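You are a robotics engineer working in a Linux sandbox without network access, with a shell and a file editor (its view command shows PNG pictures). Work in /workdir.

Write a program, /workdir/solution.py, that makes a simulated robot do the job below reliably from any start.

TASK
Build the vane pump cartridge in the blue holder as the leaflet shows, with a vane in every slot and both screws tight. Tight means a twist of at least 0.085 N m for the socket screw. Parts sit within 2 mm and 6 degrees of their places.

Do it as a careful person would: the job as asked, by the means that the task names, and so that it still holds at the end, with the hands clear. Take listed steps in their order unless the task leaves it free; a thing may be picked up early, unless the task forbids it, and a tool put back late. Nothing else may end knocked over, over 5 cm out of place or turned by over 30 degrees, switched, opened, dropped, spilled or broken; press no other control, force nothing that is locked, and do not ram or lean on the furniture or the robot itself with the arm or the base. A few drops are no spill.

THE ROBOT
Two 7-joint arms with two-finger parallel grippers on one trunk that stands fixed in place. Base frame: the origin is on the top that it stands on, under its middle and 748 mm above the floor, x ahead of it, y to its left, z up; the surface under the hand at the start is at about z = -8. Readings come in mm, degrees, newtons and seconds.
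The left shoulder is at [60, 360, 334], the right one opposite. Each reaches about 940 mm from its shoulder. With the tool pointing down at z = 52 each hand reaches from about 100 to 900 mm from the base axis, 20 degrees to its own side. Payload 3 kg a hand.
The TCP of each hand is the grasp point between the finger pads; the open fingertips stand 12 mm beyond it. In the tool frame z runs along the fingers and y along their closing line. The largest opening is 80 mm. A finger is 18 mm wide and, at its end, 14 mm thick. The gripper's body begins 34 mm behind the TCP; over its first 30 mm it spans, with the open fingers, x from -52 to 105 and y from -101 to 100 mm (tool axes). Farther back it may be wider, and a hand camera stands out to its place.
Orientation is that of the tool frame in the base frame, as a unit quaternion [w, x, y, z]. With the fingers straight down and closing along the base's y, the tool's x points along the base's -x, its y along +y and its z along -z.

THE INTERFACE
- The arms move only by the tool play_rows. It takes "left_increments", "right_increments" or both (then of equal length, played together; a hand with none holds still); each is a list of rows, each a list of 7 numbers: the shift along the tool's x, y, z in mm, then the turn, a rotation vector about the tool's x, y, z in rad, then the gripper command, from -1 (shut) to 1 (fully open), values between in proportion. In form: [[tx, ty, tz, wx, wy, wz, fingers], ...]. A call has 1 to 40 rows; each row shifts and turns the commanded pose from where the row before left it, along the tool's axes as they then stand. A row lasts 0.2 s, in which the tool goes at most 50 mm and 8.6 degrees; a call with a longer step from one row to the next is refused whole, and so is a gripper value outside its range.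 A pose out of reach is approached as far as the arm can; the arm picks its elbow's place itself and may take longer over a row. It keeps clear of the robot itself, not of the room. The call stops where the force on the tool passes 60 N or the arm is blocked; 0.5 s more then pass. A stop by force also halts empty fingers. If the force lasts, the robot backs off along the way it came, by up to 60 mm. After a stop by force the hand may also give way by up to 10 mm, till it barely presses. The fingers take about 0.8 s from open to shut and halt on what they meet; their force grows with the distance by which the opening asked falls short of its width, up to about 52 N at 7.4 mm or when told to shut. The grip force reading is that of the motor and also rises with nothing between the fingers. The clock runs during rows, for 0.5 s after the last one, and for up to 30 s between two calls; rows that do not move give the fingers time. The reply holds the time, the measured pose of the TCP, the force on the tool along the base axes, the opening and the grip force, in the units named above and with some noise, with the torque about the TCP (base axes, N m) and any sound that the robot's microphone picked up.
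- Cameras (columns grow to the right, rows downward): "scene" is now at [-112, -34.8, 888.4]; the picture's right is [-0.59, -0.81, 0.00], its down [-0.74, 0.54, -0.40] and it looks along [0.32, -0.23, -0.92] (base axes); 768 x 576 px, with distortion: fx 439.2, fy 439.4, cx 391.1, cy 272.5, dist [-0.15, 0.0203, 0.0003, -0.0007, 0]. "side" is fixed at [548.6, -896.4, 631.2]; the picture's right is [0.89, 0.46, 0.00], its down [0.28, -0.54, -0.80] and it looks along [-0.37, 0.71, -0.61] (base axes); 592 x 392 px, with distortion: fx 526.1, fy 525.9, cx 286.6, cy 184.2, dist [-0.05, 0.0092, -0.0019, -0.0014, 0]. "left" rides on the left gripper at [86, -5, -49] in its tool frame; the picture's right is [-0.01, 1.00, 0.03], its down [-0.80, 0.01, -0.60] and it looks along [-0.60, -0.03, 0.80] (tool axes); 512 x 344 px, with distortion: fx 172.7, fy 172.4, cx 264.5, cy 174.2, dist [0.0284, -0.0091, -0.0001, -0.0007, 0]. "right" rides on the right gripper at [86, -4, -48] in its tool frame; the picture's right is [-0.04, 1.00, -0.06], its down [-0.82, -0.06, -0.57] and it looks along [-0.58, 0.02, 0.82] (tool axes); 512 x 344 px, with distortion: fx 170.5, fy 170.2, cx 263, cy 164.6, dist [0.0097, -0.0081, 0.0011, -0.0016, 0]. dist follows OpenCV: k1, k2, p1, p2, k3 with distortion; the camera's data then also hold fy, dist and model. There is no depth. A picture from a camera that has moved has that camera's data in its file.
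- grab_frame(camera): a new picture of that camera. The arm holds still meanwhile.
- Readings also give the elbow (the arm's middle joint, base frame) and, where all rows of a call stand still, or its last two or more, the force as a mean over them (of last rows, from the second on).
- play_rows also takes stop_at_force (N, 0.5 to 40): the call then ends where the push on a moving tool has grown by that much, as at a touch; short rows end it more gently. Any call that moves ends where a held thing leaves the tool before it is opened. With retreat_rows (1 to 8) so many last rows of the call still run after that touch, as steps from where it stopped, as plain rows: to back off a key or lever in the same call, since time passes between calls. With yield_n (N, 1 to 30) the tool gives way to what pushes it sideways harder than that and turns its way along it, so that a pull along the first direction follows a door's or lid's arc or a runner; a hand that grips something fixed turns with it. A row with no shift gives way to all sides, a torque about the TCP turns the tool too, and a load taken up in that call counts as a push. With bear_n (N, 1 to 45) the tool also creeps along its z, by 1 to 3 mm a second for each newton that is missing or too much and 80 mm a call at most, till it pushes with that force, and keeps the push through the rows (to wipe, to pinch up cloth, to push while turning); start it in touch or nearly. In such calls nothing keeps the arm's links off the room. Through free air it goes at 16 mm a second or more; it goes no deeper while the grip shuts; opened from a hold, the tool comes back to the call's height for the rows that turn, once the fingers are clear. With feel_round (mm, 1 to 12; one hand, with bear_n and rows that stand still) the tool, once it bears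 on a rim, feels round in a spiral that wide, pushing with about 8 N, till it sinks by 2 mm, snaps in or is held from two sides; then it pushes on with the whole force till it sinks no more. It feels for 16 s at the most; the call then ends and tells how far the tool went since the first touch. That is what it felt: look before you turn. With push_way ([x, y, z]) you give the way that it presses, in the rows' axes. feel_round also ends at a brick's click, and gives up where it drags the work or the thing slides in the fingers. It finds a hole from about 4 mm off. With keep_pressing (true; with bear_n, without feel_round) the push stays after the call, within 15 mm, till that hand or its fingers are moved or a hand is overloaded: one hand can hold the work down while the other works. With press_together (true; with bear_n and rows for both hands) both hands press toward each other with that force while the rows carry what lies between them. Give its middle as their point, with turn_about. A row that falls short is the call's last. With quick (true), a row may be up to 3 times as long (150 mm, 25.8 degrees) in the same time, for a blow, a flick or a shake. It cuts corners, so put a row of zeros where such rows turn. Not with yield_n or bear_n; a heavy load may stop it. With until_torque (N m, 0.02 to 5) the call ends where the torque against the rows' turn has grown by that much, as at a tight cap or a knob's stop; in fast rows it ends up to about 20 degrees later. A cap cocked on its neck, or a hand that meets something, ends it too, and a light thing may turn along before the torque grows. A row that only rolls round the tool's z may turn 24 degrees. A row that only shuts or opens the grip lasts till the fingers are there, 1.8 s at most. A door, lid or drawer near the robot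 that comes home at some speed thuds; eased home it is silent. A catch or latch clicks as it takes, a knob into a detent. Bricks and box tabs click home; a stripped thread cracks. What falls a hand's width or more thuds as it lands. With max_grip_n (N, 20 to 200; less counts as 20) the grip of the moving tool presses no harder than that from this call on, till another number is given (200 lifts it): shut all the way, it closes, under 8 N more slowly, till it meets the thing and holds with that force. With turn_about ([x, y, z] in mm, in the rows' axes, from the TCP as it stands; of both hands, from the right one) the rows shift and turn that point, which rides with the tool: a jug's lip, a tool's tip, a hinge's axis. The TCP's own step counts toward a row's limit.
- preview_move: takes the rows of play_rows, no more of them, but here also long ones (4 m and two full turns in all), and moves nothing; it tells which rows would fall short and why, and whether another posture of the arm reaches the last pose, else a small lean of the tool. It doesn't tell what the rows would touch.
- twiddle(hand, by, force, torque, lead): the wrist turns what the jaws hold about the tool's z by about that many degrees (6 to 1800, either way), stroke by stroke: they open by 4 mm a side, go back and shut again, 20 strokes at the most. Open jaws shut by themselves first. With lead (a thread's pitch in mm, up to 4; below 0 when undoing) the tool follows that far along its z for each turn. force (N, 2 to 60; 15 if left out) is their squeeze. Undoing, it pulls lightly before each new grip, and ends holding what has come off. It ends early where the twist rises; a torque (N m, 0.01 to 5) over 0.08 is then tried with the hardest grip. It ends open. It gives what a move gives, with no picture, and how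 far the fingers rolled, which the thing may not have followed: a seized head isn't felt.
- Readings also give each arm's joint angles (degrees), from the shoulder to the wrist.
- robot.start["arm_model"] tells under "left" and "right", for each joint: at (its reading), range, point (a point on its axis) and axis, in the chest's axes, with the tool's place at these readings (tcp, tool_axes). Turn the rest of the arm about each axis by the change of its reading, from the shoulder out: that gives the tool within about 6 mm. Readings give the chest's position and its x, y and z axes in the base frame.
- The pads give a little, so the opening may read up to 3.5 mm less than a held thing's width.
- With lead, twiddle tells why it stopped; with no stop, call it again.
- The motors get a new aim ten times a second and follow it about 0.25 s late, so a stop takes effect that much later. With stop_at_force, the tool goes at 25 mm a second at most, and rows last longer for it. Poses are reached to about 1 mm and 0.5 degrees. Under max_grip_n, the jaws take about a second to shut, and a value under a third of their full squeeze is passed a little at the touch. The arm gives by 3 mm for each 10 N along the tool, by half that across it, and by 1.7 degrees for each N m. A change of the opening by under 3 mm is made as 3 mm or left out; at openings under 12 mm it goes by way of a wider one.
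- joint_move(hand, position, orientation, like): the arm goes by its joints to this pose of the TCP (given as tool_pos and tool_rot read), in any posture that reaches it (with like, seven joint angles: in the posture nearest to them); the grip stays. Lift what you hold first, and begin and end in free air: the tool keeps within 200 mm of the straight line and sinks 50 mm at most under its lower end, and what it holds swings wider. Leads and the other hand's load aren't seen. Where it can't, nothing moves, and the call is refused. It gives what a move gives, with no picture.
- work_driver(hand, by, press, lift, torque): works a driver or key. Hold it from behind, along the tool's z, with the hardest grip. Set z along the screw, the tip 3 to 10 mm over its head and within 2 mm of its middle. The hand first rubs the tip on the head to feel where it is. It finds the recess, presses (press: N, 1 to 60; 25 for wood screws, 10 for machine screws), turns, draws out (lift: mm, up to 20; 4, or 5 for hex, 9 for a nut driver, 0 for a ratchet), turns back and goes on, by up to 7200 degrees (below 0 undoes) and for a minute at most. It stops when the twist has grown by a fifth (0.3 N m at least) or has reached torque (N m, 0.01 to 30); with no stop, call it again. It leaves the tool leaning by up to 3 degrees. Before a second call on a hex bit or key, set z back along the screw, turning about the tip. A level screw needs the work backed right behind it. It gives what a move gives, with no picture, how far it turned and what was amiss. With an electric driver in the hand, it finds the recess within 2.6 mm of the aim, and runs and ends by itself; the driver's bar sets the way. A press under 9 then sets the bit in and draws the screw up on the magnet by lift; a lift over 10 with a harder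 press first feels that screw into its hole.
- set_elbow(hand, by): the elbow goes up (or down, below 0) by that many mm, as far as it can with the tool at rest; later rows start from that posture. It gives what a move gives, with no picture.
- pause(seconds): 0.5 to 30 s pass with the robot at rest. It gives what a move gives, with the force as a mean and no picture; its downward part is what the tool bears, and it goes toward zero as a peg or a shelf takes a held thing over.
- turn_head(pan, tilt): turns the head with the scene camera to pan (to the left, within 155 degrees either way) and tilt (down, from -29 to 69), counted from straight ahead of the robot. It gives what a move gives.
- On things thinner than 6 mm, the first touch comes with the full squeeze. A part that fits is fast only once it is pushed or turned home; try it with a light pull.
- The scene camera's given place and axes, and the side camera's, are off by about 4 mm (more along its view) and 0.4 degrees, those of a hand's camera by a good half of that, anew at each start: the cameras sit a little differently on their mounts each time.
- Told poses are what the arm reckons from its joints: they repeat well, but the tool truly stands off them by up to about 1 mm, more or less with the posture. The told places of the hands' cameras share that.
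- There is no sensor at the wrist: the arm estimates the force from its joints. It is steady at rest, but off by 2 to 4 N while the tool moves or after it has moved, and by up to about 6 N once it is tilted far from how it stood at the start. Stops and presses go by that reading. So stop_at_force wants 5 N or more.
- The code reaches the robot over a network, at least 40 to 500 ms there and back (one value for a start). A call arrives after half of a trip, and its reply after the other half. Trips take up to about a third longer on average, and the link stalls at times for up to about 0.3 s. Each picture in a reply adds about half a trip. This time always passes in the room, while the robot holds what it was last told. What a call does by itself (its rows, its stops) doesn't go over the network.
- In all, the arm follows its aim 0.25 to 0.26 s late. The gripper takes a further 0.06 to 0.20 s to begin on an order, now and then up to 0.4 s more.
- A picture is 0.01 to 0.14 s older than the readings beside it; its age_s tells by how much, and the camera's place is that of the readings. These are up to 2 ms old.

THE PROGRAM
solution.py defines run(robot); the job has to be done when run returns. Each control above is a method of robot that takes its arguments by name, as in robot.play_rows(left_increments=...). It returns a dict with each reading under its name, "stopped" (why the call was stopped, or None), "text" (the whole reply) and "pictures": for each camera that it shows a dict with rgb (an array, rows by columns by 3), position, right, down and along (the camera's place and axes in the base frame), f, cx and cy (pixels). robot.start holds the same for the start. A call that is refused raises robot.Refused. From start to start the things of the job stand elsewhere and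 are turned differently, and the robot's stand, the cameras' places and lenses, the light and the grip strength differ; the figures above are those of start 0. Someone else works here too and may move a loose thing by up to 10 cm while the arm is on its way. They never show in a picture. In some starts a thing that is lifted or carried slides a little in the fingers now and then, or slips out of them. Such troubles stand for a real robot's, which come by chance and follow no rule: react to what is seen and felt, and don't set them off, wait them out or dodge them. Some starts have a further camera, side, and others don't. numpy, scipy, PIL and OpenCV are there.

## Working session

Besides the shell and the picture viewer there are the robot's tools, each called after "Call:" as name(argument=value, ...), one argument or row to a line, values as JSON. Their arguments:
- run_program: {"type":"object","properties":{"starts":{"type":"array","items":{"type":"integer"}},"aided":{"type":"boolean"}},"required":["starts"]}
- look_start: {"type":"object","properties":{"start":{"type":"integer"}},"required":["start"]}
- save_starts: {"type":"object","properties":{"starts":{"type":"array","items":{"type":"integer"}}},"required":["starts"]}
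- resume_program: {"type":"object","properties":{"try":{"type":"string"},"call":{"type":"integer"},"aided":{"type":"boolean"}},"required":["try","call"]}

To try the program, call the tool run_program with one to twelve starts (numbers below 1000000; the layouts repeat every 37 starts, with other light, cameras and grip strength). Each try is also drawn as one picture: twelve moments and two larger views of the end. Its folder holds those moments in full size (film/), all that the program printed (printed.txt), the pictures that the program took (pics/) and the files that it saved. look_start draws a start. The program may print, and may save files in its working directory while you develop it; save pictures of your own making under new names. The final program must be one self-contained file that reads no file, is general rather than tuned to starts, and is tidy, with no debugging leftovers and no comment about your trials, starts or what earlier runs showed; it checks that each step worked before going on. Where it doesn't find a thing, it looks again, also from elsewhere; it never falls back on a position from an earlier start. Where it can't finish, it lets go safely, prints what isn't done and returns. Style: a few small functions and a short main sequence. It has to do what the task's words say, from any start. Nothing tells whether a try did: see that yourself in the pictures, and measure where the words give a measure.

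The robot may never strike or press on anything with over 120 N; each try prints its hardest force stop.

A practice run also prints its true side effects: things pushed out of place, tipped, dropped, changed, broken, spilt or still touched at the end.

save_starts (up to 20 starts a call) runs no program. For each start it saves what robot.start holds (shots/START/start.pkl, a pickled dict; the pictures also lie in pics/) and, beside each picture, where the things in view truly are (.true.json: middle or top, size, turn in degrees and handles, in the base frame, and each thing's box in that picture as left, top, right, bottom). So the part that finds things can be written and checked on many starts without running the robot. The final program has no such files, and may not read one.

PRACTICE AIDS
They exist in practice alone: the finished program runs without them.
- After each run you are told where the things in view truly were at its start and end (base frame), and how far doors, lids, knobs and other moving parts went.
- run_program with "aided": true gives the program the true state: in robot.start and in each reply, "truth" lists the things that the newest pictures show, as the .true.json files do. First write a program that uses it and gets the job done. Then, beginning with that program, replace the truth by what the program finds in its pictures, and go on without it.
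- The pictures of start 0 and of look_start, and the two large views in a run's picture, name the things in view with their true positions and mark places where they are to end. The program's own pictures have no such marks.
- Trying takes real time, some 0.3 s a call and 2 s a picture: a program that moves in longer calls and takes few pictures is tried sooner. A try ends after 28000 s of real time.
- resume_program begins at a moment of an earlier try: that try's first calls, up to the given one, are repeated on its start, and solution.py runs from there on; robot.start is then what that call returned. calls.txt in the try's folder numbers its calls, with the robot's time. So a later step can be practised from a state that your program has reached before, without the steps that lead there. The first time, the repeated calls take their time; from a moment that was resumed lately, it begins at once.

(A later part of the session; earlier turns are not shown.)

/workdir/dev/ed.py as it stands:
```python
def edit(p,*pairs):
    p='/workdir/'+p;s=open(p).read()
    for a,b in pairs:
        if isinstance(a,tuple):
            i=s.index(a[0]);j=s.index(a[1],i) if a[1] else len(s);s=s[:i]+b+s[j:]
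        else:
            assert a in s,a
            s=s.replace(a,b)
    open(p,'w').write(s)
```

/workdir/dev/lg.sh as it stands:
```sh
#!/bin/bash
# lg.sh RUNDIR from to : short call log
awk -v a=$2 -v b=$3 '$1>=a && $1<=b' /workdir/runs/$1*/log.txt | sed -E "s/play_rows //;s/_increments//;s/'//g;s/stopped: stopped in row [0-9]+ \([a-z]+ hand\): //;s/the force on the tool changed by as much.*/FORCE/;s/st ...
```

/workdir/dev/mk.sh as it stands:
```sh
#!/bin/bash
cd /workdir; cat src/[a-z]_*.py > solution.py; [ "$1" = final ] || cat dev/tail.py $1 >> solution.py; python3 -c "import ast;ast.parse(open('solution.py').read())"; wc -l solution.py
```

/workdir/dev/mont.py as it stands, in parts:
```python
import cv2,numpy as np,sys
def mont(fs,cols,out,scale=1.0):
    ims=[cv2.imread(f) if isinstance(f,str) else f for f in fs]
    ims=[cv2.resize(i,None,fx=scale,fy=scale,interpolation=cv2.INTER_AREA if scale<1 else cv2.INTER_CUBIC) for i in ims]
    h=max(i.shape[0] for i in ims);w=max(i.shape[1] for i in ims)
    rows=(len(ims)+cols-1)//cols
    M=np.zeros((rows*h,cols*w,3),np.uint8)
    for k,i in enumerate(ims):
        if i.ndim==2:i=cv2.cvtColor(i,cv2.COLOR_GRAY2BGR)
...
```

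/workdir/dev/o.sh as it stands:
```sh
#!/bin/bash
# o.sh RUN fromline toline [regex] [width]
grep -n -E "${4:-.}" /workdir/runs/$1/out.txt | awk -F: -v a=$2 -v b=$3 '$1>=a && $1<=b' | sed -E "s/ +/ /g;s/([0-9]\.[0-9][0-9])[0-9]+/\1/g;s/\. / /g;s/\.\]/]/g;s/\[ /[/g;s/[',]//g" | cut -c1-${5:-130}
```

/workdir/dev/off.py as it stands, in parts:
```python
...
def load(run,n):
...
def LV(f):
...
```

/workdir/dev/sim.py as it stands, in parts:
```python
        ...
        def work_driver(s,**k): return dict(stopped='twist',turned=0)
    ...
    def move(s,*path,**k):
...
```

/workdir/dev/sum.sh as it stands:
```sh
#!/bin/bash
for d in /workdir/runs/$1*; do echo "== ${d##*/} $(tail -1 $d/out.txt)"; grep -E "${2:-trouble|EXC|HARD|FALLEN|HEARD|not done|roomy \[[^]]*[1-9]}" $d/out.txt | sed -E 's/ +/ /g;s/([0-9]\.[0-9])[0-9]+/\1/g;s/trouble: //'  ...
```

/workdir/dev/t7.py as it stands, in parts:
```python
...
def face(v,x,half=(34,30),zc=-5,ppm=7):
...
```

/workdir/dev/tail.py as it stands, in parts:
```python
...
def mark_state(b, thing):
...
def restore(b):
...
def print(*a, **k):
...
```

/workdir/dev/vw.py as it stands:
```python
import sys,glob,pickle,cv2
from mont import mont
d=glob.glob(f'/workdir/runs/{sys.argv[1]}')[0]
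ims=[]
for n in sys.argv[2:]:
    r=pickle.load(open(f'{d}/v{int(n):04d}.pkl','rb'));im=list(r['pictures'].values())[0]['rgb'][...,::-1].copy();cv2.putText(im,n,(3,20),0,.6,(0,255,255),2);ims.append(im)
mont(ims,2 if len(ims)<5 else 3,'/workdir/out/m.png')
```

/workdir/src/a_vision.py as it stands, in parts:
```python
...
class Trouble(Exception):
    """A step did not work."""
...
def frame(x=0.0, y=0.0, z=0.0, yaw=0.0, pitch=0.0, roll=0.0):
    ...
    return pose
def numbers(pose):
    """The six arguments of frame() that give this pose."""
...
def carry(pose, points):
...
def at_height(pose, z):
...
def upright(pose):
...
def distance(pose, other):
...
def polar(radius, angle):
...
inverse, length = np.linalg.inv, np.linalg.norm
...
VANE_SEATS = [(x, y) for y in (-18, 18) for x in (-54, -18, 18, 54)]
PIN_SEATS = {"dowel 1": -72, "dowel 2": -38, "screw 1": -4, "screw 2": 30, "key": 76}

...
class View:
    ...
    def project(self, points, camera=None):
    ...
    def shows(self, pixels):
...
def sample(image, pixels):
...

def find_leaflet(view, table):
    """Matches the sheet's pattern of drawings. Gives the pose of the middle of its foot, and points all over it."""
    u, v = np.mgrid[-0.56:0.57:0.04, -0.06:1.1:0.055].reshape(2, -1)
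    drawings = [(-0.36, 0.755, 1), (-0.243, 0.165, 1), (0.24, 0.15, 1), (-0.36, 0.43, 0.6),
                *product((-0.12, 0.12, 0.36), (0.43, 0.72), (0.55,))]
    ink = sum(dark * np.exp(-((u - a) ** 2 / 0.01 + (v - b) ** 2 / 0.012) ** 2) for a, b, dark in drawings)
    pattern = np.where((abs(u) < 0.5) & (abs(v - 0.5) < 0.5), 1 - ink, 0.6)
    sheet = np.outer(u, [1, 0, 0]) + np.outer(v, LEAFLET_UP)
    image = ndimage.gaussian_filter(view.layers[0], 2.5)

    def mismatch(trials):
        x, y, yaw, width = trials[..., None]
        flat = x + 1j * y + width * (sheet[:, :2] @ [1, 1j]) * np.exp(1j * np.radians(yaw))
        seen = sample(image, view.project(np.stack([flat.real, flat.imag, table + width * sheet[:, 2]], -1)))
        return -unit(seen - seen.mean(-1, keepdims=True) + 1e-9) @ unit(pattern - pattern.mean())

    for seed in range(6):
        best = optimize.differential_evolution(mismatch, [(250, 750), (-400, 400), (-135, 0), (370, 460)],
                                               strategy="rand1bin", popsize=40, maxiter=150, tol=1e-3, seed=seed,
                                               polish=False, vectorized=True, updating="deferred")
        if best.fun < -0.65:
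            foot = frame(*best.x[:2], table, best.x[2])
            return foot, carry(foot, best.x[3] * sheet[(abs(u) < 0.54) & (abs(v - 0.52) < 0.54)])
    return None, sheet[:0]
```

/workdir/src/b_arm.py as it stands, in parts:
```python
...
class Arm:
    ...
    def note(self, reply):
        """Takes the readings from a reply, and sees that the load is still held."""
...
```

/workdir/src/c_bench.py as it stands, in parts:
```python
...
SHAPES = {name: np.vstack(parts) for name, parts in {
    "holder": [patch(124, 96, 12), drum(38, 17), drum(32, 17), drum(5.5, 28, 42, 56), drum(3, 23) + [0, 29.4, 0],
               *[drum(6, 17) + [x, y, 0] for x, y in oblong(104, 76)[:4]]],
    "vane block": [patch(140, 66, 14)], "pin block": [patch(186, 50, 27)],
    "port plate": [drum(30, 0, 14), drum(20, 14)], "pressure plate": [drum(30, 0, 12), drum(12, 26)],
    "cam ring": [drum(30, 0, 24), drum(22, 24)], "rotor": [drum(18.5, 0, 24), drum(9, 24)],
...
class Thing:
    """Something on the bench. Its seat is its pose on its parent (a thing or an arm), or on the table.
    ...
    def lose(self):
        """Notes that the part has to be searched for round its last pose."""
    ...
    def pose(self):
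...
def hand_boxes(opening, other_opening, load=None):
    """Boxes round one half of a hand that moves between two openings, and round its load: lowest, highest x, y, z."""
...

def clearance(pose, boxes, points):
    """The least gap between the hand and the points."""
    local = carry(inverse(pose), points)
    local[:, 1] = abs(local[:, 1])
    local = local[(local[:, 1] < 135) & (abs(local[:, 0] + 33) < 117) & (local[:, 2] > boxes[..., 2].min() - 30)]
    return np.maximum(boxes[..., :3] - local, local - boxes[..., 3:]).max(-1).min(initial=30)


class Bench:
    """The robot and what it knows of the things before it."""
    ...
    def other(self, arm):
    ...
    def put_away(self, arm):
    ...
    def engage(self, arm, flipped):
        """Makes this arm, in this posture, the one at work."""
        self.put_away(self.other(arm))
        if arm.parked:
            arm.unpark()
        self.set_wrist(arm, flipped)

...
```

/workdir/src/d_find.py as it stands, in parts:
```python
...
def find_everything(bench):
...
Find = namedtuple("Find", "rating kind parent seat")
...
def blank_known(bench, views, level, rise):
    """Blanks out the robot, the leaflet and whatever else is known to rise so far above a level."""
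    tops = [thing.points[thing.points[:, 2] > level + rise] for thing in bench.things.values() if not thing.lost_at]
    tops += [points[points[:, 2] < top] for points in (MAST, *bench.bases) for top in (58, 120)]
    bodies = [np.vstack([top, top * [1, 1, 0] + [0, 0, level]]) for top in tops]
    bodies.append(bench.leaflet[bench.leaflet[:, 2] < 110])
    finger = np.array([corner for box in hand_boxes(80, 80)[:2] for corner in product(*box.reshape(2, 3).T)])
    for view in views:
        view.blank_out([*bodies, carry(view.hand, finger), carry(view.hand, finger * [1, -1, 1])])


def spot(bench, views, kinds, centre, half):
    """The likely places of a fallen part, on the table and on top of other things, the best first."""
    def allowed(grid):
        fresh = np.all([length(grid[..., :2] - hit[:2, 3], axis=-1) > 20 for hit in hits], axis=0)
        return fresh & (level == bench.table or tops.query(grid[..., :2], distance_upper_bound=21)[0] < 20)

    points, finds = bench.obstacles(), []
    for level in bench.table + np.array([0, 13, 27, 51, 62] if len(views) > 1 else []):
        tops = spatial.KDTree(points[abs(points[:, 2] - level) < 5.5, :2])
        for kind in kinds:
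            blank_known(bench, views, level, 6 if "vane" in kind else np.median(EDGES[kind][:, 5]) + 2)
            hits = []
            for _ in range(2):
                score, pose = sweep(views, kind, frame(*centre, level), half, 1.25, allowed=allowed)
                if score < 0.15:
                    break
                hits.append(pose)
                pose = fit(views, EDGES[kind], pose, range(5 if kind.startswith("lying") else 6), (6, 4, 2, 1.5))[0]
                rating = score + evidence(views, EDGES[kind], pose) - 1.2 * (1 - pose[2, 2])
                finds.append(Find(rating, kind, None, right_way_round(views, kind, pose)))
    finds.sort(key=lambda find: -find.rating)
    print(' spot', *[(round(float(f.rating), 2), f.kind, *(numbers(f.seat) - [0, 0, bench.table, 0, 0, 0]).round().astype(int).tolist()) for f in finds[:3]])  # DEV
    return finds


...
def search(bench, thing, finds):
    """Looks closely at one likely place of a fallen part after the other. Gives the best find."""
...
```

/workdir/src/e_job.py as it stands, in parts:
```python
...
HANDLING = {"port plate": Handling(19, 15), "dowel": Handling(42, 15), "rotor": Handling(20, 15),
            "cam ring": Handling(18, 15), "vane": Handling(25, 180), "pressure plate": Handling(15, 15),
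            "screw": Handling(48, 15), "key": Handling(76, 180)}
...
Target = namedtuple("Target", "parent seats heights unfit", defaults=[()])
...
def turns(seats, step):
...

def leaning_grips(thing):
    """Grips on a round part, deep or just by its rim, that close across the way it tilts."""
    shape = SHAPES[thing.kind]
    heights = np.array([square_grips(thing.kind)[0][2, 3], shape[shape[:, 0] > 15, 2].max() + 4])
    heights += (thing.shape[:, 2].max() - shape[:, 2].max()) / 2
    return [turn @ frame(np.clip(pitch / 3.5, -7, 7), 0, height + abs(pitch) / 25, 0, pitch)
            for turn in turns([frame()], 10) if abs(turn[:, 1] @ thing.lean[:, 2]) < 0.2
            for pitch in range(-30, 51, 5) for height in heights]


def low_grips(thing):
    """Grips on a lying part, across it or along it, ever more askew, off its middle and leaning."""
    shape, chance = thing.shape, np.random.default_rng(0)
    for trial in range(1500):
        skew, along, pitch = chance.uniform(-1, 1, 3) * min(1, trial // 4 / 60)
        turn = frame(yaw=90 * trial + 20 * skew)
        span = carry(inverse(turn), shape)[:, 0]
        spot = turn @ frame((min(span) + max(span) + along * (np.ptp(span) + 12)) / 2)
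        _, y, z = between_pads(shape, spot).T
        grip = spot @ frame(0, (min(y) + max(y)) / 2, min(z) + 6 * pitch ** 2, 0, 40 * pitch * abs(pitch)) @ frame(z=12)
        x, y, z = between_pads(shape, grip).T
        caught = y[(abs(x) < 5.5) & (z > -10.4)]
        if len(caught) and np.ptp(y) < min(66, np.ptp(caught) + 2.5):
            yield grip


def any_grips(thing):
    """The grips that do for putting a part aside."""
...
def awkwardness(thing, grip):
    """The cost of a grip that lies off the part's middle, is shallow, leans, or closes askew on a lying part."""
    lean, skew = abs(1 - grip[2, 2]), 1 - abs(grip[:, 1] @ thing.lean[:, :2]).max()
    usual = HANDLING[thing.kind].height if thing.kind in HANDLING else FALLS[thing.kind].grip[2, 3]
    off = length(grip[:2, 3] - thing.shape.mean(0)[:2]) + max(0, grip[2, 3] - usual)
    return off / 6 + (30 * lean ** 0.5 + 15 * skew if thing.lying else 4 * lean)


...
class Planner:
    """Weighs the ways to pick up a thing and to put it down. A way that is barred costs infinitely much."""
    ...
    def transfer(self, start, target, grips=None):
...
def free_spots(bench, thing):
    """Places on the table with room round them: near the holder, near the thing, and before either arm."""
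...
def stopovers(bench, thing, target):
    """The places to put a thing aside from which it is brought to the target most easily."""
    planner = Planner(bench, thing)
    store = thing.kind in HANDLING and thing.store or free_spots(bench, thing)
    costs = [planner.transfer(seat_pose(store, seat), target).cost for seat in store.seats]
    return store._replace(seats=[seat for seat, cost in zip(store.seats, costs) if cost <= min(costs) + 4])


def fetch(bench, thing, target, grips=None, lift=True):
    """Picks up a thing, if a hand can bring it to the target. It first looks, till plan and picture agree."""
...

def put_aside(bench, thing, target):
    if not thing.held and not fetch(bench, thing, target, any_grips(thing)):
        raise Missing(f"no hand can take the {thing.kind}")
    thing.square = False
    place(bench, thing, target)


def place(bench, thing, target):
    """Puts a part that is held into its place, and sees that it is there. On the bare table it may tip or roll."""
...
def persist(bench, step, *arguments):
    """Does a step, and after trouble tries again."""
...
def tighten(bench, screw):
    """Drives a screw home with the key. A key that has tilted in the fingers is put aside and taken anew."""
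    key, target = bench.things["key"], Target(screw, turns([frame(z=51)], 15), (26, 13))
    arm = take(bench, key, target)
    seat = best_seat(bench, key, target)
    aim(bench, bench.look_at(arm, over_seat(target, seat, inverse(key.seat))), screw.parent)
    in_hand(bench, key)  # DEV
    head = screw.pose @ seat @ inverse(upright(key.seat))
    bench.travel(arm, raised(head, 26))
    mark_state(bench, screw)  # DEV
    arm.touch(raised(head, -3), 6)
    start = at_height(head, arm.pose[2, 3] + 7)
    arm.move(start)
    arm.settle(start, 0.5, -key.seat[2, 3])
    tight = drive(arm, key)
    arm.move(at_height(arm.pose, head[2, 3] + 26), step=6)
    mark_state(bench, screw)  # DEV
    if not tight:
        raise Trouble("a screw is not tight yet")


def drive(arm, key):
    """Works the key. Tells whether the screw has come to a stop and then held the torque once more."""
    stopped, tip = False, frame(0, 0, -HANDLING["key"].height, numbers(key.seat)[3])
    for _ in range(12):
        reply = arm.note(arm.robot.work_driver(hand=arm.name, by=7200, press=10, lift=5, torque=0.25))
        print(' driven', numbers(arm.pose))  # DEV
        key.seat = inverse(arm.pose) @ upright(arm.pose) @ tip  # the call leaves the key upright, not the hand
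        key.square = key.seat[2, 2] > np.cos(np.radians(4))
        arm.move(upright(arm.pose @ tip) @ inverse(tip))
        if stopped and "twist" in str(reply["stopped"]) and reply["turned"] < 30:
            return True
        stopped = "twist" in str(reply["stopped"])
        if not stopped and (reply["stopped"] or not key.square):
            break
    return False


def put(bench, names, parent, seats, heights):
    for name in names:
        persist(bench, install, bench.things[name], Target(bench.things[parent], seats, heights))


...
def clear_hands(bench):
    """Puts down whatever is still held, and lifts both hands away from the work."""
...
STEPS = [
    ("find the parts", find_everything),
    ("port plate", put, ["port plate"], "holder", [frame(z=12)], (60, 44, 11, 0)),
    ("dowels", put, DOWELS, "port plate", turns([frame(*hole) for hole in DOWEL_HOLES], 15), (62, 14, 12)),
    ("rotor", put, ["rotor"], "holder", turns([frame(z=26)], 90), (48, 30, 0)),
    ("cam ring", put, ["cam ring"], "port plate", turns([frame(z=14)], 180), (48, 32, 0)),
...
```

```bash
cd /workdir; python3 dev/vw.py 046_start67 55 58 61 64; cat dev/ds.py | head -20; dev/o.sh 046_start54 160 400 'driv|trouble|plan' 75 | sed 's/^[0-9]*: *//;s/work_driver//;s/driven//' | paste -sd' ' | cut -c1-2200
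```

```text
from off import *
import re
def sets(run='038'):
    for d in sorted(glob.glob(f'/workdir/runs/{run}_*')):
        for m in re.finditer(r'SET (\d+) (\d+) (.*)',open(d+'/out.txt').read()):
            a,b,kind=int(m[1]),int(m[2]),m[3]
            vs=[LV(f) for f in sorted(glob.glob(d+'/v*.pkl')) if a<int(f[-8:-4])<=b]
            T={}
            for v in vs:
                for t in v.r.get('truth') or []:
                    if kind.split()[0] in t['name'] and 'block' not in t['name'] and (t['tilt']>15 or kind in EDGES): T[tuple(np.round(np.array(t['centre'])/8))]=t
            yield d.split('/')[-1],b,kind,vs,list(T.values())
if __name__=='__main__':
    from mont import mont
    ims=[];seen=[]
    for run,n,kind,vs,T in sets():
        if kind in EDGES: continue
        for t in T:
            c=np.array(t['centre'])
            if any(r==run and length(c-o)<9 for r,o in seen): continue
plan screw 5.6 (right False [0.0 0.0 90.0 0.0]) plan screw 5.2 (left False [0.0 0.0 -90.0 0.0]) plan key 0.4 (left False [0.0 0.0 180.0 0.0]) #634  668.0  [193.7 -33 146.4 131.1 -1.7 0.4] #636  749.0  [194.5 -33 145.5 126.8 -4.3 1.5] trouble: a screw is not tight yet plan key 0.4 (left False [0.0 0.0 180.0 0.0]) #674  252.0  [198.7 -31.6 144.4 62.3 -0 0.9] #676  161.0  [204.2 -34.2 140.3 73.7 -1.3 1 ] #678  the bit has left its recess 436.0  [202.2 -28.3 133.4 109.5 -4.4 0.3] trouble: a screw is not tight yet plan key 0.4 (left False [0.0 0.0 180.0 0.0]) #718  the bit has found no recess 211.0  [195.1 -35.2 139.5 -14.8 -1 -0.2] trouble: a screw is not tight yet #728  the twist has grown 28.0  [195.6 -37.2 135.5 -129.1 -1.6 -1 ] #730  the twist has grown 53.0  [194.7 -37 135.5 -135.3 -1.3 -0.4] #732  the twist has grown 20.0  [195 -37.3 135.3 -142.8 -1.4 -0.8] #744  121.0  [225.7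 -72 148 125.1 -3.1 -0.2] #746  232.0  [226.9 -71.1 149.9 129 -3.7 0.6] #748  272.0  [227.9 -73.1 144.6 118.6 -4.2 0.4] trouble: a screw is not tight yet plan key 0.3 (left False [0.0 0.0 180.0 0.0]) #789  549.0  [227.1 -71.3 147.1 131.4 -1 0.9] #791  556.0  [227.7 -71.7 142.9 124 -1 1.1] #793  the twist has grown 17.0  [227.9 -72.7 136.2 148 -1.6 0.9] #795  the twist has grown 5.0  [228 -72.9 136.1 -157.1 -1.7 0.7]
```

View /workdir/out/m.png

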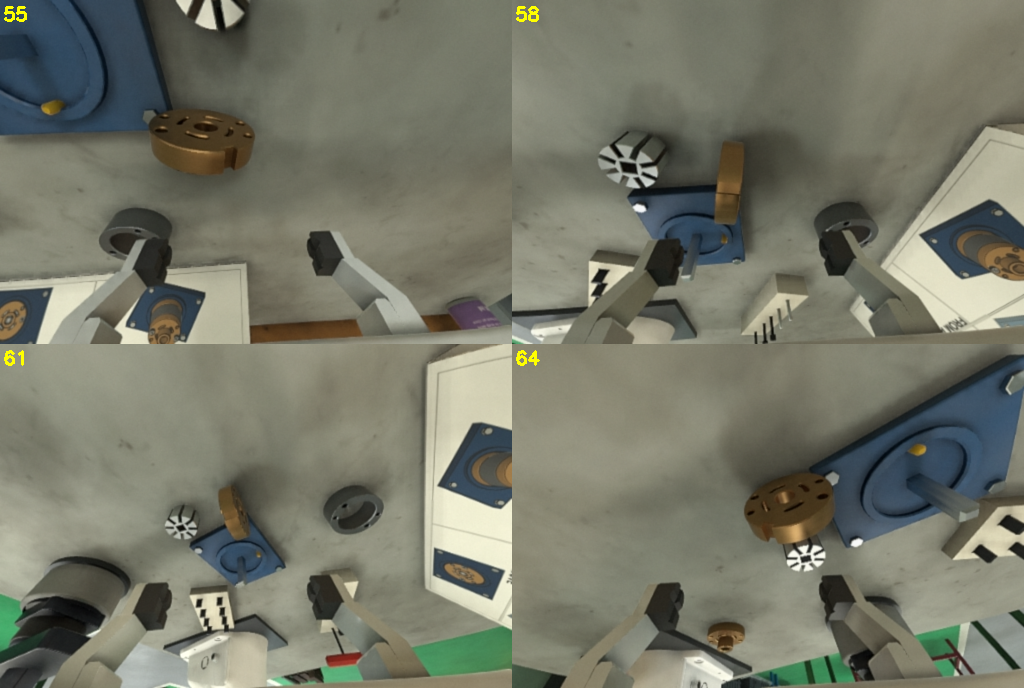

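```bash
cd /workdir && for d in 046_start54 045_start59 037_start13 037_start18; do echo $d; grep -B1 work_driver runs/$d/log.txt | grep -v '^--' | paste - - | python3 -c "
import sys,re
for l in list(sys.stdin)[:9]:
    a,b=l.split('\t');A=re.findall(r'\[[^]]*\]',a);B=re.findall(r'\[[^]]*\]',b)
    print(' ',b.split()[0],b.split()[4][1],*[round(x) for x in eval(A[2])],'->',*[round(x) for x in eval(B[2])],'|',re.search(r'turned.: ([0-9]+)',b).group(1),round(float(b.split()[1])-float(a.split()[1])))
"; done; grep -h driven runs/037_start1[38]/out.txt | tr -d '[]' | awk '{printf "%s ", $6}'
```

```text
046_start54
  634 l 52 -2 20 152 2 30 -8 -> 32 -2 40 152 4 30 -161 | 668 57
  636 l 32 -2 40 154 3 29 -160 -> -1 -2 72 151 8 34 -169 | 749 55
  674 l -63 2 133 152 -3 29 -6 -> -24 50 89 147 -65 56 -183 | 252 62
  676 l -24 49 89 148 -66 55 -182 -> -22 31 86 148 -49 43 -182 | 161 73
  678 l -24 30 87 149 -50 41 -181 -> -48 -3 118 151 5 32 -185 | 436 44
  718 l -64 2 134 153 -2 28 -7 -> -46 1 117 154 -4 26 59 | 211 66
  728 l -34 3 104 152 -5 28 -4 -> -30 -3 103 153 12 27 -67 | 28 13
  730 l -28 -4 101 153 9 27 -64 -> -32 -2 104 153 8 26 -71 | 53 21
  732 l -31 -3 104 153 7 27 -69 -> -35 -3 107 152 9 27 -79 | 20 23
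045_start59
  600 l 54 24 20 116 -12 42 28 -> 35 30 40 116 -25 43 -58 | 231 69
  613 l 50 24 24 116 -14 42 28 -> 17 44 63 113 -50 56 -186 | 372 55
  615 l 17 43 62 114 -48 54 -187 -> 17 43 61 113 -48 55 -175 | 554 58
  617 l 17 42 61 114 -47 53 -176 -> 19 43 60 113 -48 53 -165 | 482 38
  619 l 18 43 60 114 -48 53 -165 -> 54 25 21 118 -15 38 48 | 5 21
  632 l 41 18 32 127 -15 38 -4 -> 9 38 66 123 -48 52 -178 | 474 60
  634 l 7 39 67 124 -48 50 -178 -> 7 40 68 123 -51 53 -185 | 321 49
  636 l 7 39 67 124 -49 50 -187 -> 9 39 66 123 -50 52 -182 | 91 72
  638 l 8 39 66 124 -49 49 -184 -> 10 40 64 123 -49 52 -171 | 554 55
037_start13
  496 l 63 0 -8 151 1 29 -22 -> 50 0 5 152 2 26 39 | 0 55
  506 l 50 0 5 151 1 28 -23 -> 22 0 33 152 2 29 -166 | 576 57
  508 l 22 0 33 152 0 28 -164 -> 13 0 42 153 5 24 -90 | 271 63
  523 l 11 0 44 152 0 28 -22 -> -26 2 81 151 -2 29 -160 | 637 57
  525 l -26 0 82 152 -1 28 -159 -> -66 -2 121 151 4 30 -167 | 91 48
  527 l -43 -2 100 152 4 28 -167 -> -48 -8 106 151 22 28 -128 | 17 21
  529 l -46 -9 104 151 20 28 -126 -> -33 -42 96 147 62 47 18 | 5 19
  540 l -75 -7 135 144 9 32 -26 -> -72 -8 132 143 13 34 -165 | 407 60
  542 l -71 -7 131 145 11 31 -164 -> -71 -10 131 143 15 33 -172 | 819 56
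037_start18
  490 r 19 -23 29 172 22 30 -5 -> 11 -24 39 172 30 31 101 | 774 68
  492 r 12 -24 40 172 31 30 101 -> 13 -23 37 172 29 30 106 | 140 66
  494 r 13 -23 38 173 29 29 106 -> 6 -24 46 172 34 31 112 | 301 49
  496 r 9 -24 43 172 33 30 112 -> 7 -21 45 172 32 28 78 | 446 24
  498 r 8 -21 44 172 33 27 76 -> 47 -17 -6 173 -3 24 -131 | 5 18
  508 r 35 -15 16 167 9 28 -34 -> 17 -17 37 167 21 30 109 | 524 61
  510 r 16 -18 39 167 23 29 107 -> 17 -16 36 167 20 28 116 | 131 59
  512 r 13 -17 41 167 23 28 114 -> 26 -12 26 167 12 25 69 | 1013 57
  514 r 26 -12 26 168 13 24 69 -> 60 -12 -14 168 -6 23 -150 | 6 14
-0.2 -0.9 -2.1 -1.6 -1.7 -1.6 -2.1 -1.9 -1.8 -1.8 -1.9 -1.8 -1.6 0.2 0.2 -0.3 -1. -0.7 -0.1 0.1 0.3 -0. 
```

```bash
cd /workdir && cat > dev/e1.py <<'EOF'
from ed import edit
edit('src/a_vision.py',
('def find_leaflet(view, table):','''def evolve(cost, bounds, crowd, seed=0):
    """Searches within bounds for the values with the least cost, trying a whole crowd of them at a time."""
    return optimize.differential_evolution(cost, bounds, strategy="rand1bin", popsize=crowd, maxiter=150, tol=1e-3,
                                           seed=seed, polish=False, vectorized=True, updating="deferred")


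def find_wheel(views, radius, width, place, half):
    """Finds a round part that leans or stands on its rim, by its silhouette. Gives the score and the pose."""
    spokes = np.array([(x, y, end) for x, y in polar(1, np.arange(0, 360, 20)) for end in (-1, 1)])
    rims = spokes * [radius, radius, width / 2]

    def poses(trials):
        x, y, z, yaw, tilt = trials.reshape(5, -1)
        middles = np.c_[x, y, z + polar(1, tilt) @ [width / 2, radius]] + place
        return Rotation.from_euler("ZY", np.c_[yaw, tilt], degrees=True).as_matrix(), middles[:, None]

    def faintness(trials):
        (axes, middles), scores = poses(trials), []
        for view in views:
            facing = ((view.camera[:3, 3] - middles) @ axes - rims) * spokes
            inner, outer = (view.project((rims + d * spokes) @ axes.transpose(0, 2, 1) + middles) for d in (-1.5, 1.5))
            edge = (facing[..., :2].sum(-1) * facing[..., 2] < 0) & view.shows(outer)
            step = sum(abs(sample(layer, inner) - sample(layer, outer)) for layer in view.layers)
            scores.append([(edge * step / (step + 0.12)).sum(1), edge.sum(1)])
        total, count = np.sum(scores, 0)
        return -total / np.maximum(count, 12 * len(views))

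    best = evolve(faintness, [(-half, half), (-half, half), (-2, 18), (-200, 200), (20, 90)], 80)
    return -best.fun, frame(*poses(best.x)[1].ravel(), *best.x[3:]) @ frame(z=-width / 2)


def find_leaflet(view, table):'''),
(('        best = optimize.differential_evolution(mismatch','        if best.fun < -0.65'),'''        best = evolve(mismatch, [(250, 750), (-400, 400), (-135, 0), (370, 460)], 40, seed)
'''))
EOF
cd dev && python3 e1.py; cd ..; cat > dev/t3.py <<'EOF'
exec(open('/workdir/dev/off.py').read())
import re
b=load('046_start67',int(sorted(glob.glob('/workdir/runs/046_start67/s*.pkl'))[1][-8:-4]))
for ns,c in (((55,58,61,64),(287,29)),((55,58,61,64),(250,-10)),((55,58,64),(300,-10)),((67,70,73,76),(270,10)),((67,70,73,76),(205,10)),((123,126,129,132),(80,200)),((55,58,61,64),(350,-50))):
    vs=[LV(f'/workdir/runs/046_start67/v{n:04d}.pkl') for n in ns];blank_known(b,vs,b.table,20);t=time.time()
    s,p=find_wheel(vs,30,14,[*c,b.table],45);print(round(s,2),numbers(p@frame(z=7)),round(time.time()-t))
EOF
python3 dev/t3.py 2>&1 | tail -8
```

```text
0.78 [272.6   8.6  22.2 171.4  88.2  -0. ] 3
0.64 [ 241.4  -50.5   24.2 -112.2   69.4   -0. ] 3
0.8 [272.3   8.2  23.5 -11.7  89.    0. ] 2
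0.66 [274.3   6.9  23.  -10.6  89.4   0. ] 3
0.61 [234.3 -25.3  32.7  86.6  86.3   0. ] 3
0.75 [ 82.  200.7   6.6 176.3  20.1   0. ] 3
0.42 [305.3 -51.7  27.9 170.3  42.7   0. ] 3
```

```bash
cd /workdir && cat > dev/e1.py <<'EOF'
from ed import edit
edit('src/a_vision.py',
('def find_wheel(views, radius, width, place, half):','def find_wheel(views, part, place, half):'),
('''    spokes = np.array([(x, y, end)''','''    radius, width, brass = ROUNDS[part]
    spokes = np.array([(x, y, end)'''),
('''            scores.append([(edge * step / (step + 0.12)).sum(1), edge.sum(1)])''','''            right_tint = np.digitize(sample(view.layers[1], inner), (-0.15, 0.15)) == 1 + brass
            scores.append([(edge * right_tint * step / (step + 0.12)).sum(1), edge.sum(1)])'''),
('(20, 90)], 80)','(30, 90)], 100)'),
('''PIN_SEATS = {''','''ROUNDS = {"port plate": (30, 14, True), "pressure plate": (30, 12, True), "cam ring": (30, 24, False),
          "rotor": (18.5, 24, False)}  # radius, the rim's width, whether it is of brass
PIN_SEATS = {'''))
edit('src/d_find.py',
('''    finds.sort(key=lambda find: -find.rating)
''','''    if kinds[0] in ROUNDS and len(views) > 1 and all(find.rating < 0.9 for find in finds):
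        blank_known(bench, views, bench.table, 20)
        score, pose = find_wheel(views, kinds[0], [*centre, bench.table], half)
        finds.append(Find(2.5 * (score - 0.3), kinds[0], None, pose))
    known = [thing.pose for thing in bench.things.values() if not thing.lost_at]
    finds = [find for find in finds if all(distance(find.seat, pose) > 8 for pose in known)]
    finds.sort(key=lambda find: -find.rating)
'''))
edit('src/c_bench.py',
('def clearance(pose','''def corners(boxes):
    return np.array([corner for box in boxes for corner in product(*box.reshape(2, 3).T)])


def clearance(pose'''))
edit('src/d_find.py',('np.array([corner for box in hand_boxes(80, 80)[:2] for corner in product(*box.reshape(2, 3).T)])','box_corners(hand_boxes(80, 80)[:2])'))
edit('src/c_bench.py',('def corners(boxes)','def box_corners(boxes)'))
edit('src/e_job.py',
(('def leaning_grips(thing):','def low_grips'),'''def laid_flat(thing):
    """The turn that lays a leaning round part down, at least so far that it settles on its face."""
    turn = frame()
    if thing.part in ROUNDS:
        turn[:3, :3] = Rotation.from_rotvec(np.cross(thing.lean[:3, 2], [0, 0, 1])).as_matrix()
        turn[2, 3] = -carry(turn, thing.shape)[:, 2].min()
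    return turn


def leaning_grips(thing):
    """Grips on a round part's rim that close level and keep the hand off the table, also once it is laid flat."""
    shape, hand, flat = SHAPES[thing.kind], box_corners(hand_boxes(60, 60)), laid_flat(thing)
    top, width = shape[shape[:, 0] > 15, 2].max(), ROUNDS[thing.part][1]
    grips = [thing.lean @ frame(0, 0, top - depth + abs(pitch) / 40, yaw, pitch) @ frame(z=4.5)
             for yaw, pitch, depth in product(range(0, 360, 10), range(-90, 91, 5), (0, width / 3))]
    return [grip for grip in grips
            if abs(grip[2, 1]) < 0.15 and all(carry(pose, hand)[:, 2].min() > 0.5 for pose in (grip, flat @ grip))]


'''),
('''    thing.square = False
    place(bench, thing, target)''','''    thing.square = False
    place(bench, thing, target)'''),
('''def put_aside(bench, thing, target):
''','''def put_aside(bench, thing, target):
    target = target._replace(seats=[seat @ laid_flat(thing) for seat in target.seats])
'''),
('''    off = length(grip[:2, 3] - thing.shape.mean(0)[:2]) + max(0, grip[2, 3] - usual)''','''    off = length(grip[:2, 3] - thing.shape.mean(0)[:2]) + max(0, (inverse(thing.lean) @ grip)[2, 3] - usual)'''),
(('    tight = drive(arm, key)','def put(bench'),'''    try:
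        drive(arm, key)
    finally:
        arm.move(at_height(arm.pose, head[2, 3] + 26), step=6)
        mark_state(bench, screw)  # DEV


def drive(arm, key):
    """Works the key till the screw has come to a stop and then holds the torque once more."""
    tip, turned, stopped = frame(0, 0, -HANDLING["key"].height, numbers(key.seat)[3]), 0, False
    for _ in range(12):
        reply = arm.note(arm.robot.work_driver(hand=arm.name, by=7200, press=10, lift=5, torque=0.25))
        print(' driven', numbers(arm.pose))  # DEV
        key.seat = inverse(arm.pose) @ upright(arm.pose) @ tip  # the call leaves the key upright, not the hand
        key.square = key.seat[2, 2] > np.cos(np.radians(4))
        arm.move(upright(arm.pose @ tip) @ inverse(tip))
        if stopped and "twist" in str(reply["stopped"]) and reply["turned"] < 30:
            return
        turned, stopped = turned + reply["turned"], "twist" in str(reply["stopped"])
        if not stopped and (reply["stopped"] or not key.square):
            break
    raise Trouble(f"a screw is not yet tight after {turned:.0f} degrees more")


'''))
edit('src/c_bench.py',('''        self.put_away(self.other(arm))
''','''        self.put_away(self.other(arm))
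        if abs(arm.joints[2]) > 60 and not arm.flipped and not arm.load:
            self.put_away(arm)
'''))
EOF
cd dev && python3 e1.py; cd ..; sed -i "s/find_wheel(vs,30,14,/find_wheel(vs,'port plate',/" dev/t3.py; python3 dev/t3.py 2>&1 | tail -8
cat > dev/x2.py <<'EOF'
LIMIT = 3000
def _run(robot):
    b = Bench(robot); rng = np.random.default_rng(int(abs(robot.start['left_tool_pos'][0]) * 10))
    if not restore(b): find_everything(b); mark_state(b, None)
    T = b.things
    def stand(b, t):
        R, h, _ = ROUNDS[t.kind]; spots = free_spots(b, t)
        up = frame(z=R, pitch=86) @ frame(z=-h / 2)
        tg = spots._replace(seats=[s @ up for s in spots.seats])
        fetch(b, t, tg, [frame(0, 0, h + 0.6, yaw, -25) @ frame(z=4.5) for yaw in range(0, 360, 15)]) and place(b, t, tg)
    for i, (name, step, *a) in enumerate(STEPS):
        if name in ROUNDS and i >= getattr(b, 'stage', 0):
            if i > getattr(b, 'stage', 0): b.stage = i; persist(b, stand, T[name]); mark_state(b, None)
            try: step(b, *a)
            except Trouble as e: print('GIVEUP', e); break
    clear_hands(b)
EOF
dev/mk.sh dev/x2.py
```

```text
0.7 [272.2   8.5  23.4 171.1  88.5   0. ] 4
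0.7 [272.1   8.7  23.5 170.7  88.2  -0. ] 4
0.79 [272.8   8.8  22.8 171.3  89.9  -0. ] 3
0.66 [272.5   8.8  23.3 169.2  88.5   0. ] 4
0.31 [ 249.4   12.5   22.9 -123.5   59.9    0. ] 4
0.62 [ 81.3 200.   11.3 157.5  30.3   0. ] 4
0.19 [305.2  -5.3  37.4  84.8  86.    0. ] 4
1824 solution.py
```

```bash
cd /workdir && sed -i 's/all(distance(find.seat, pose) > 8 for pose in known)/all(distance(find.seat, pose) > 12 for pose in known)/' src/d_find.py && dev/mk.sh dev/x2.py && cat > dev/t2.py <<'EOF'
exec(open('/workdir/dev/off.py').read())
b=load('045_start41',165);T=b.things;r=T['rotor'];t=time.time()
tg=Target(T['holder'],turns([frame(z=26)], 90),(48,30,0))
g=any_grips(r);m=Planner(b,r).transfer(r.pose,stopovers(b,r,tg),g);print(len(g),m.cost,m.arm and (m.arm.name,numbers(m.grip)),time.time()-t)
for k in ROUNDS:
    r=T[k];r.parent=None;R,h,_=ROUNDS[k];r.seat=frame(330,100,b.table,30);r.lean=frame(z=R,pitch=89)@frame(z=-h/2);t=time.time()
    s=stopovers(b,r,tg);s=s._replace(seats=[x@laid_flat(r) for x in s.seats])
    g=any_grips(r);m=Planner(b,r).transfer(r.pose,s,g);print(k,len(g),m.cost,m.arm and (m.arm.name,numbers(m.grip),numbers(m.seat@m.grip)),time.time()-t);r.lose()
EOF
python3 dev/t2.py 2>&1 | tail -6 | cut -c1-220
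```

```text
1824 solution.py
    return _methods._ptp(a, axis=axis, out=out, **kwargs)
           ~~~~~~~~~~~~~^^^^^^^^^^^^^^^^^^^^^^^^^^^^^^^^^
    umr_maximum(a, axis, None, out, keepdims),
    ~~~~~~~~~~~^^^^^^^^^^^^^^^^^^^^^^^^^^^^^^
ValueError: zero-size array to reduction operation maximum which has no identity
```

```bash
cd /workdir && python3 dev/t2.py 2>&1 | grep -v '^    ' | head -14 | cut -c1-200
```

```text
1296 10.35982489180961 ('right', array([ 1.7,  3. , 28.1, 60. , 50. , -0. ])) 2.8109583854675293
port plate 33 2.6505825996807104 ('right', array([  4.5,   0. ,  34.6, 180. ,   1. ,   0. ]), array([ 421.7, -400. ,   24.4,   -0. ,   58.3,    0. ])) 0.7950797080993652
pressure plate 32 2.236525502845141 ('right', array([  4.2,   0. ,  34.6, 180. ,   1. ,   0. ]), array([ 421.8, -400. ,   23.2,   -0. ,   58.3,    0. ])) 1.1224026679992676
Traceback (most recent call last):
  File "/workdir/dev/t2.py", line 7, in <module>
  File "<string>", line 1227, in stopovers
  File "<string>", line 1203, in transfer
  File "<string>", line 1182, in cost
  File "<string>", line 1107, in grip_width
ValueError: zero-size array to reduction operation maximum which has no identity
```

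```bash
cd /workdir && cat > dev/e1.py <<'EOF'
from ed import edit
edit('src/e_job.py',
('''    planner = Planner(bench, thing)
    store = ''','''    planner = Planner(bench, Thing(thing.kind, thing.seat, thing.store), thing)
    store = '''),
('''    return [grip for grip in grips
            if abs(grip[2, 1]) < 0.15 and all(carry(pose, hand)[:, 2].min() > 0.5 for pose in (grip, flat @ grip))]''',
'''    return [grip for grip in grips if abs(grip[2, 1]) < 0.15
            and all(pose[2, 2] > 0.63 and carry(pose, hand)[:, 2].min() > 0.5 for pose in (grip, flat @ grip))]'''))
EOF
cd dev && python3 e1.py; cd ..; python3 dev/t2.py 2>&1 | grep -v '^    ' | tail -2 | cut -c1-200; dev/mk.sh dev/x2.py
```

```text
cam ring 24 2.866073023554174 ('right', array([ 7.5,  0. , 34.2,  0. , 24. ,  0. ]), array([ 420. , -424.8,   30.9,   90. ,  -33.3,    0. ])) 0.6518871784210205
rotor 21 inf None 0.598175048828125
1824 solution.py
```

Call:
run_program(
  starts=[50,55,40],
  aided=true,
)

```text
start 50: the program ran to its end; ended at 159 s after 87 calls; force stops 3, the hardest at 418 N; side effects: none; picture: runs/047_start50/film.png
truly, at the start (base frame, mm): notched port plate middle [314.0, 120.0, 1.0], turned -65.0 degrees; slotted rotor middle [53.0, 100.0, 6.0], turned 20.0 degrees; cam ring middle [185.0, 1.0, 6.0], turned -50.0 degrees; hubbed pressure plate middle [452.0, 75.0, 7.0], turned -128.0 degrees; vane middle [149.0, -148.0, 11.0], turned -147.0 degrees; vane middle [169.0, -178.0, 11.0], turned -147.0 degrees; vane middle [188.0, -208.0, 11.0], turned -147.0 degrees; vane middle [208.0, -238.0, 11.0], turned -147.0 degrees; vane middle [179.0, -128.0, 11.0], turned -147.0 degrees; vane middle [199.0, -158.0, 11.0], turned -147.0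 degrees; vane middle [218.0, -188.0, 11.0], turned -147.0 degrees; vane middle [238.0, -219.0, 11.0], turned -147.0 degrees; dowel pin middle [432.0, -150.0, 22.0], turned -24.0 degrees; dowel pin middle [424.0, -183.0, 22.0], turned -21.0 degrees; socket screw middle [416.0, -217.0, 24.0], turned 111.0 degrees; socket screw middle [408.0, -250.0, 24.0], turned 135.0 degrees
truly, at the end (base frame, mm):

start 55: the program ran to its end; ended at 354 s after 215 calls; force stops 0; side effects: none; picture: runs/047_start55/film.png
truly, at the start (base frame, mm): notched port plate middle [84.0, -179.0, 2.0], turned 112.0 degrees; slotted rotor middle [350.0, -28.0, 6.0], turned 140.0 degrees; cam ring middle [168.0, 73.0, 7.0], turned 119.0 degrees; hubbed pressure plate middle [418.0, -47.0, 8.0], turned 107.0 degrees; vane middle [234.0, -285.0, 11.0], turned -159.0 degrees; vane middle [247.0, -319.0, 11.0], turned -159.0 degrees; dowel pin middle [443.0, -216.0, 23.0], turned 98.0 degrees; dowel pin middle [438.0, -250.0, 23.0], turned 19.0 degrees; socket screw middle [432.0, -283.0, 25.0], turned -45.0 degrees; socket screw middle [427.0, -317.0, 25.0], turned 55.0 degrees; leaflet middle [623.0, -177.0, 123.0], turned -90.0 degrees; t-handle hex key middle [420.0, -362.0, 42.0], turned -9.0 degrees; pin block middle [432.0, -287.0, 8.0], turned -99.0 degrees
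truly, at the end (base frame, mm):

start 40: the program ran to its end; ended at 401 s after 236 calls; force stops 1, the hardest at 87 N; side effects: none; picture: runs/047_start40/film.png
truly, at the start (base frame, mm): notched port plate middle [204.0, -241.0, 5.0], turned -173.0 degrees; slotted rotor middle [154.0, 117.0, 10.0], turned 0.0 degrees; cam ring middle [148.0, -41.0, 10.0], turned -98.0 degrees; hubbed pressure plate middle [30.0, 171.0, 11.0], turned -151.0 degrees; vane middle [281.0, -256.0, 15.0], turned -171.0 degrees; vane middle [287.0, -292.0, 15.0], turned -171.0 degrees; vane middle [292.0, -328.0, 15.0], turned -171.0 degrees; vane middle [298.0, -363.0, 15.0], turned -171.0 degrees; vane middle [316.0, -251.0, 15.0], turned -171.0 degrees; vane middle [322.0, -286.0, 15.0], turned -171.0 degrees; vane middle [328.0, -322.0, 15.0], turned -171.0 degrees; vane middle [333.0, -357.0, 15.0], turned -171.0 degrees; dowel pin middle [418.0, -168.0, 26.0], turned -57.0 degrees; dowel pin middle [442.0, -192.0, 26.0], turned -60.0 degrees; socket screw middle [466.0, -216.0, 29.0], turned 30.0 degrees; socket screw middle [491.0, -240.0, 29.0], turned -171.0 degrees
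truly, at the end (base frame, mm): notched port plate middle [232.0, -113.0, 17.0], turned -45.0 degrees; slotted rotor middle [209.0, -291.0, 10.0], turned -12.0 degrees; cam ring middle [148.0, -41.0, 10.0], turned -98.0 degrees; hubbed pressure plate middle [30.0, 171.0, 11.0], turned -151.0 degrees; vane middle [280.0, -256.0, 15.0], turned -171.0 degrees; vane middle [285.0, -292.0, 15.0], turned -172.0 degrees; vane middle [291.0, -327.0, 15.0], turned -171.0 degrees; vane middle [296.0, -363.0, 15.0], turned -170.0 degrees; vane middle [316.0, -250.0, 15.0], turned -171.0 degrees; vane middle [325.0, -269.0, 14.0], turned -173.0 degrees; vane middle [326.0, -322.0, 15.0], turned -171.0 degrees; vane middle [320.0, -389.0, 0.0], turned 174.0 degrees; dowel pin middle [418.0, -168.0, 26.0], turned -57.0 degrees; dowel pin middle [442.0, -192.0, 26.0], turned -60.0 degrees; socket screw middle [466.0, -216.0, 29.0], turned 30.0 degrees; socket screw middle [491.0, -240.0, 29.0], turned -171.0 degrees
```

```bash
cd /workdir; dev/sum.sh 047 'trouble|EXC|HARD|FALLEN|HEARD|GIVEUP|plan' 110 14; for s in 50 40; do n=$(grep -m1 -n "passed its limit" runs/047_start$s/log.txt | cut -d: -f1); dev/lg.sh 047_start$s $((n-2)) $((n+1)) j 200 | cut -d' ' -f1,3-; done
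```

```text
== 047_start40 calls 236 cpu 39
plan port plate 4.5 ('left', False, [-2.0, -0.0, 15.0, -25.0])
plan port plate 7.9 ('right', False, [-2.0, -0.0, 15.0, -25.0])
FALLEN port plate 97 [ 420. -403. 0. -45.] [90. -0.] err [0. 0. 0.] 90
FALLEN port plate 116 [ 420. -403. 0. -45.] [90. -0.] err [0. 0. 0.] 90
plan port plate 2.6 ('right', False, [5.0, -0.0, 180.0, -10.0])
FALLEN port plate 146 [ 438. -414. 0. 138.] sq err [0. 1. 1.] 0
plan port plate 8.6 ('right', False, [0.0, 0.0, -105.0, 0.0])
plan rotor 3.4 ('right', False, [2.0, -0.0, 180.0, -25.0])
plan rotor 9.0 ('right', False, [1.0, 1.0, -135.0, -25.0])
plan rotor 9.5 ('left', False, [1.0, 1.0, -135.0, -25.0])
plan rotor 11.7 ('right', False, [0.0, -2.0, 105.0, -25.0])
the right hand was stopped on its way to [ 430. -412. 41.]
plan rotor 3.0 ('right', False, [2.0, -0.0, 165.0, -25.0])
 #234 HEARD thud
== 047_start50 calls 87 cpu 29
plan port plate 2.0 ('left', False, [-1.0, 2.0, -60.0, -25.0])
the left hand was stopped on its way to [327. 135. 51.]
the left hand was stopped on its way to [250. 90. 400.]
plan port plate 1.6 ('left', False, [1.0, 1.0, -135.0, -25.0])
 #85 HEARD thud
#87EXC aim:1469 < stands_as_known:1254 < fetch:1241 < stand:1818 < persist:1527 < _run:1821 < run:1761 Attribu
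== 047_start55 calls 215 cpu 32
plan port plate 9.8 ('right', False, [1.0, -2.0, 120.0, -25.0])
plan port plate 10.1 ('right', False, [1.0, -2.0, 120.0, -25.0])
 #57 HEARD thud
the port plate slipped out of the fingers
plan port plate 5.5 ('left', False, [-0.0, -2.0, 90.0, -25.0])
plan port plate 5.2 ('left', False, [-1.0, -2.0, 60.0, -25.0])
plan port plate 6.5 ('left', False, [2.0, -0.0, 180.0, -25.0])
plan port plate 6.8 ('left', False, [-2.0, -1.0, 30.0, -25.0])
the fingers closed to 0.0 mm on the port plate
plan port plate 8.7 ('right', False, [0.0, -2.0, 105.0, -25.0])
the fingers closed to 0.0 mm on the port plate
plan port plate 9.4 ('left', False, [1.0, 1.0, -135.0, -25.0])
plan port plate 9.4 ('left', False, [1.0, -2.0, 120.0, -25.0])
the fingers closed to 0.0 mm on the port plate
49 {left: 3} [320.5, 131.5, 41.1] [0.8, -0.8, -2.4] 59.4 [156.6, -23.1, -124.7, 160.4, 35.4, 10.4, -130.5] {} 
50 preview_move {left: 23} ok
51 {left: 22} [334.9, 137.7, 58.1] [7.7, 3.4, -9.5] 59.4 [128.7, -44.7, -122.2, 151.7, 29.9, 36.1, -28.9] {the force on the tool passed its limit at 418 N (the readings are from after the stop)
52 {left: 4} [333.8, 136.6, 59.8] [0.9, -3.3, 1.9] 59.4 [128.8, -45.0, -122.5, 151.3, 29.5, 37.3, -29.8] {the force on the tool passed its limit at 197 N (the readings are from after the stop)
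221 preview_move {right: 29} {right hand would fall short: row 8, 9, 10, 11, 12, 13, 14, 15, 16, 17, 18, 19, 20, 21, 22 (row 8: joint 6 at its end (1 is at the shoulder); short by 25.0 mm and 7.0
222 preview_move {right: 20} ok
223 {right: 39} [422.3, -446.2, 98.2] [3.4, -4.9, 3.2] 35.6 [-102.4, 78.9, 60.8, 121.7, -6.2, 85.0, -43.7] {the force on the tool passed its limit at 87 N (the readings are from after the stop)
224 preview_move {right: 23} ok
```

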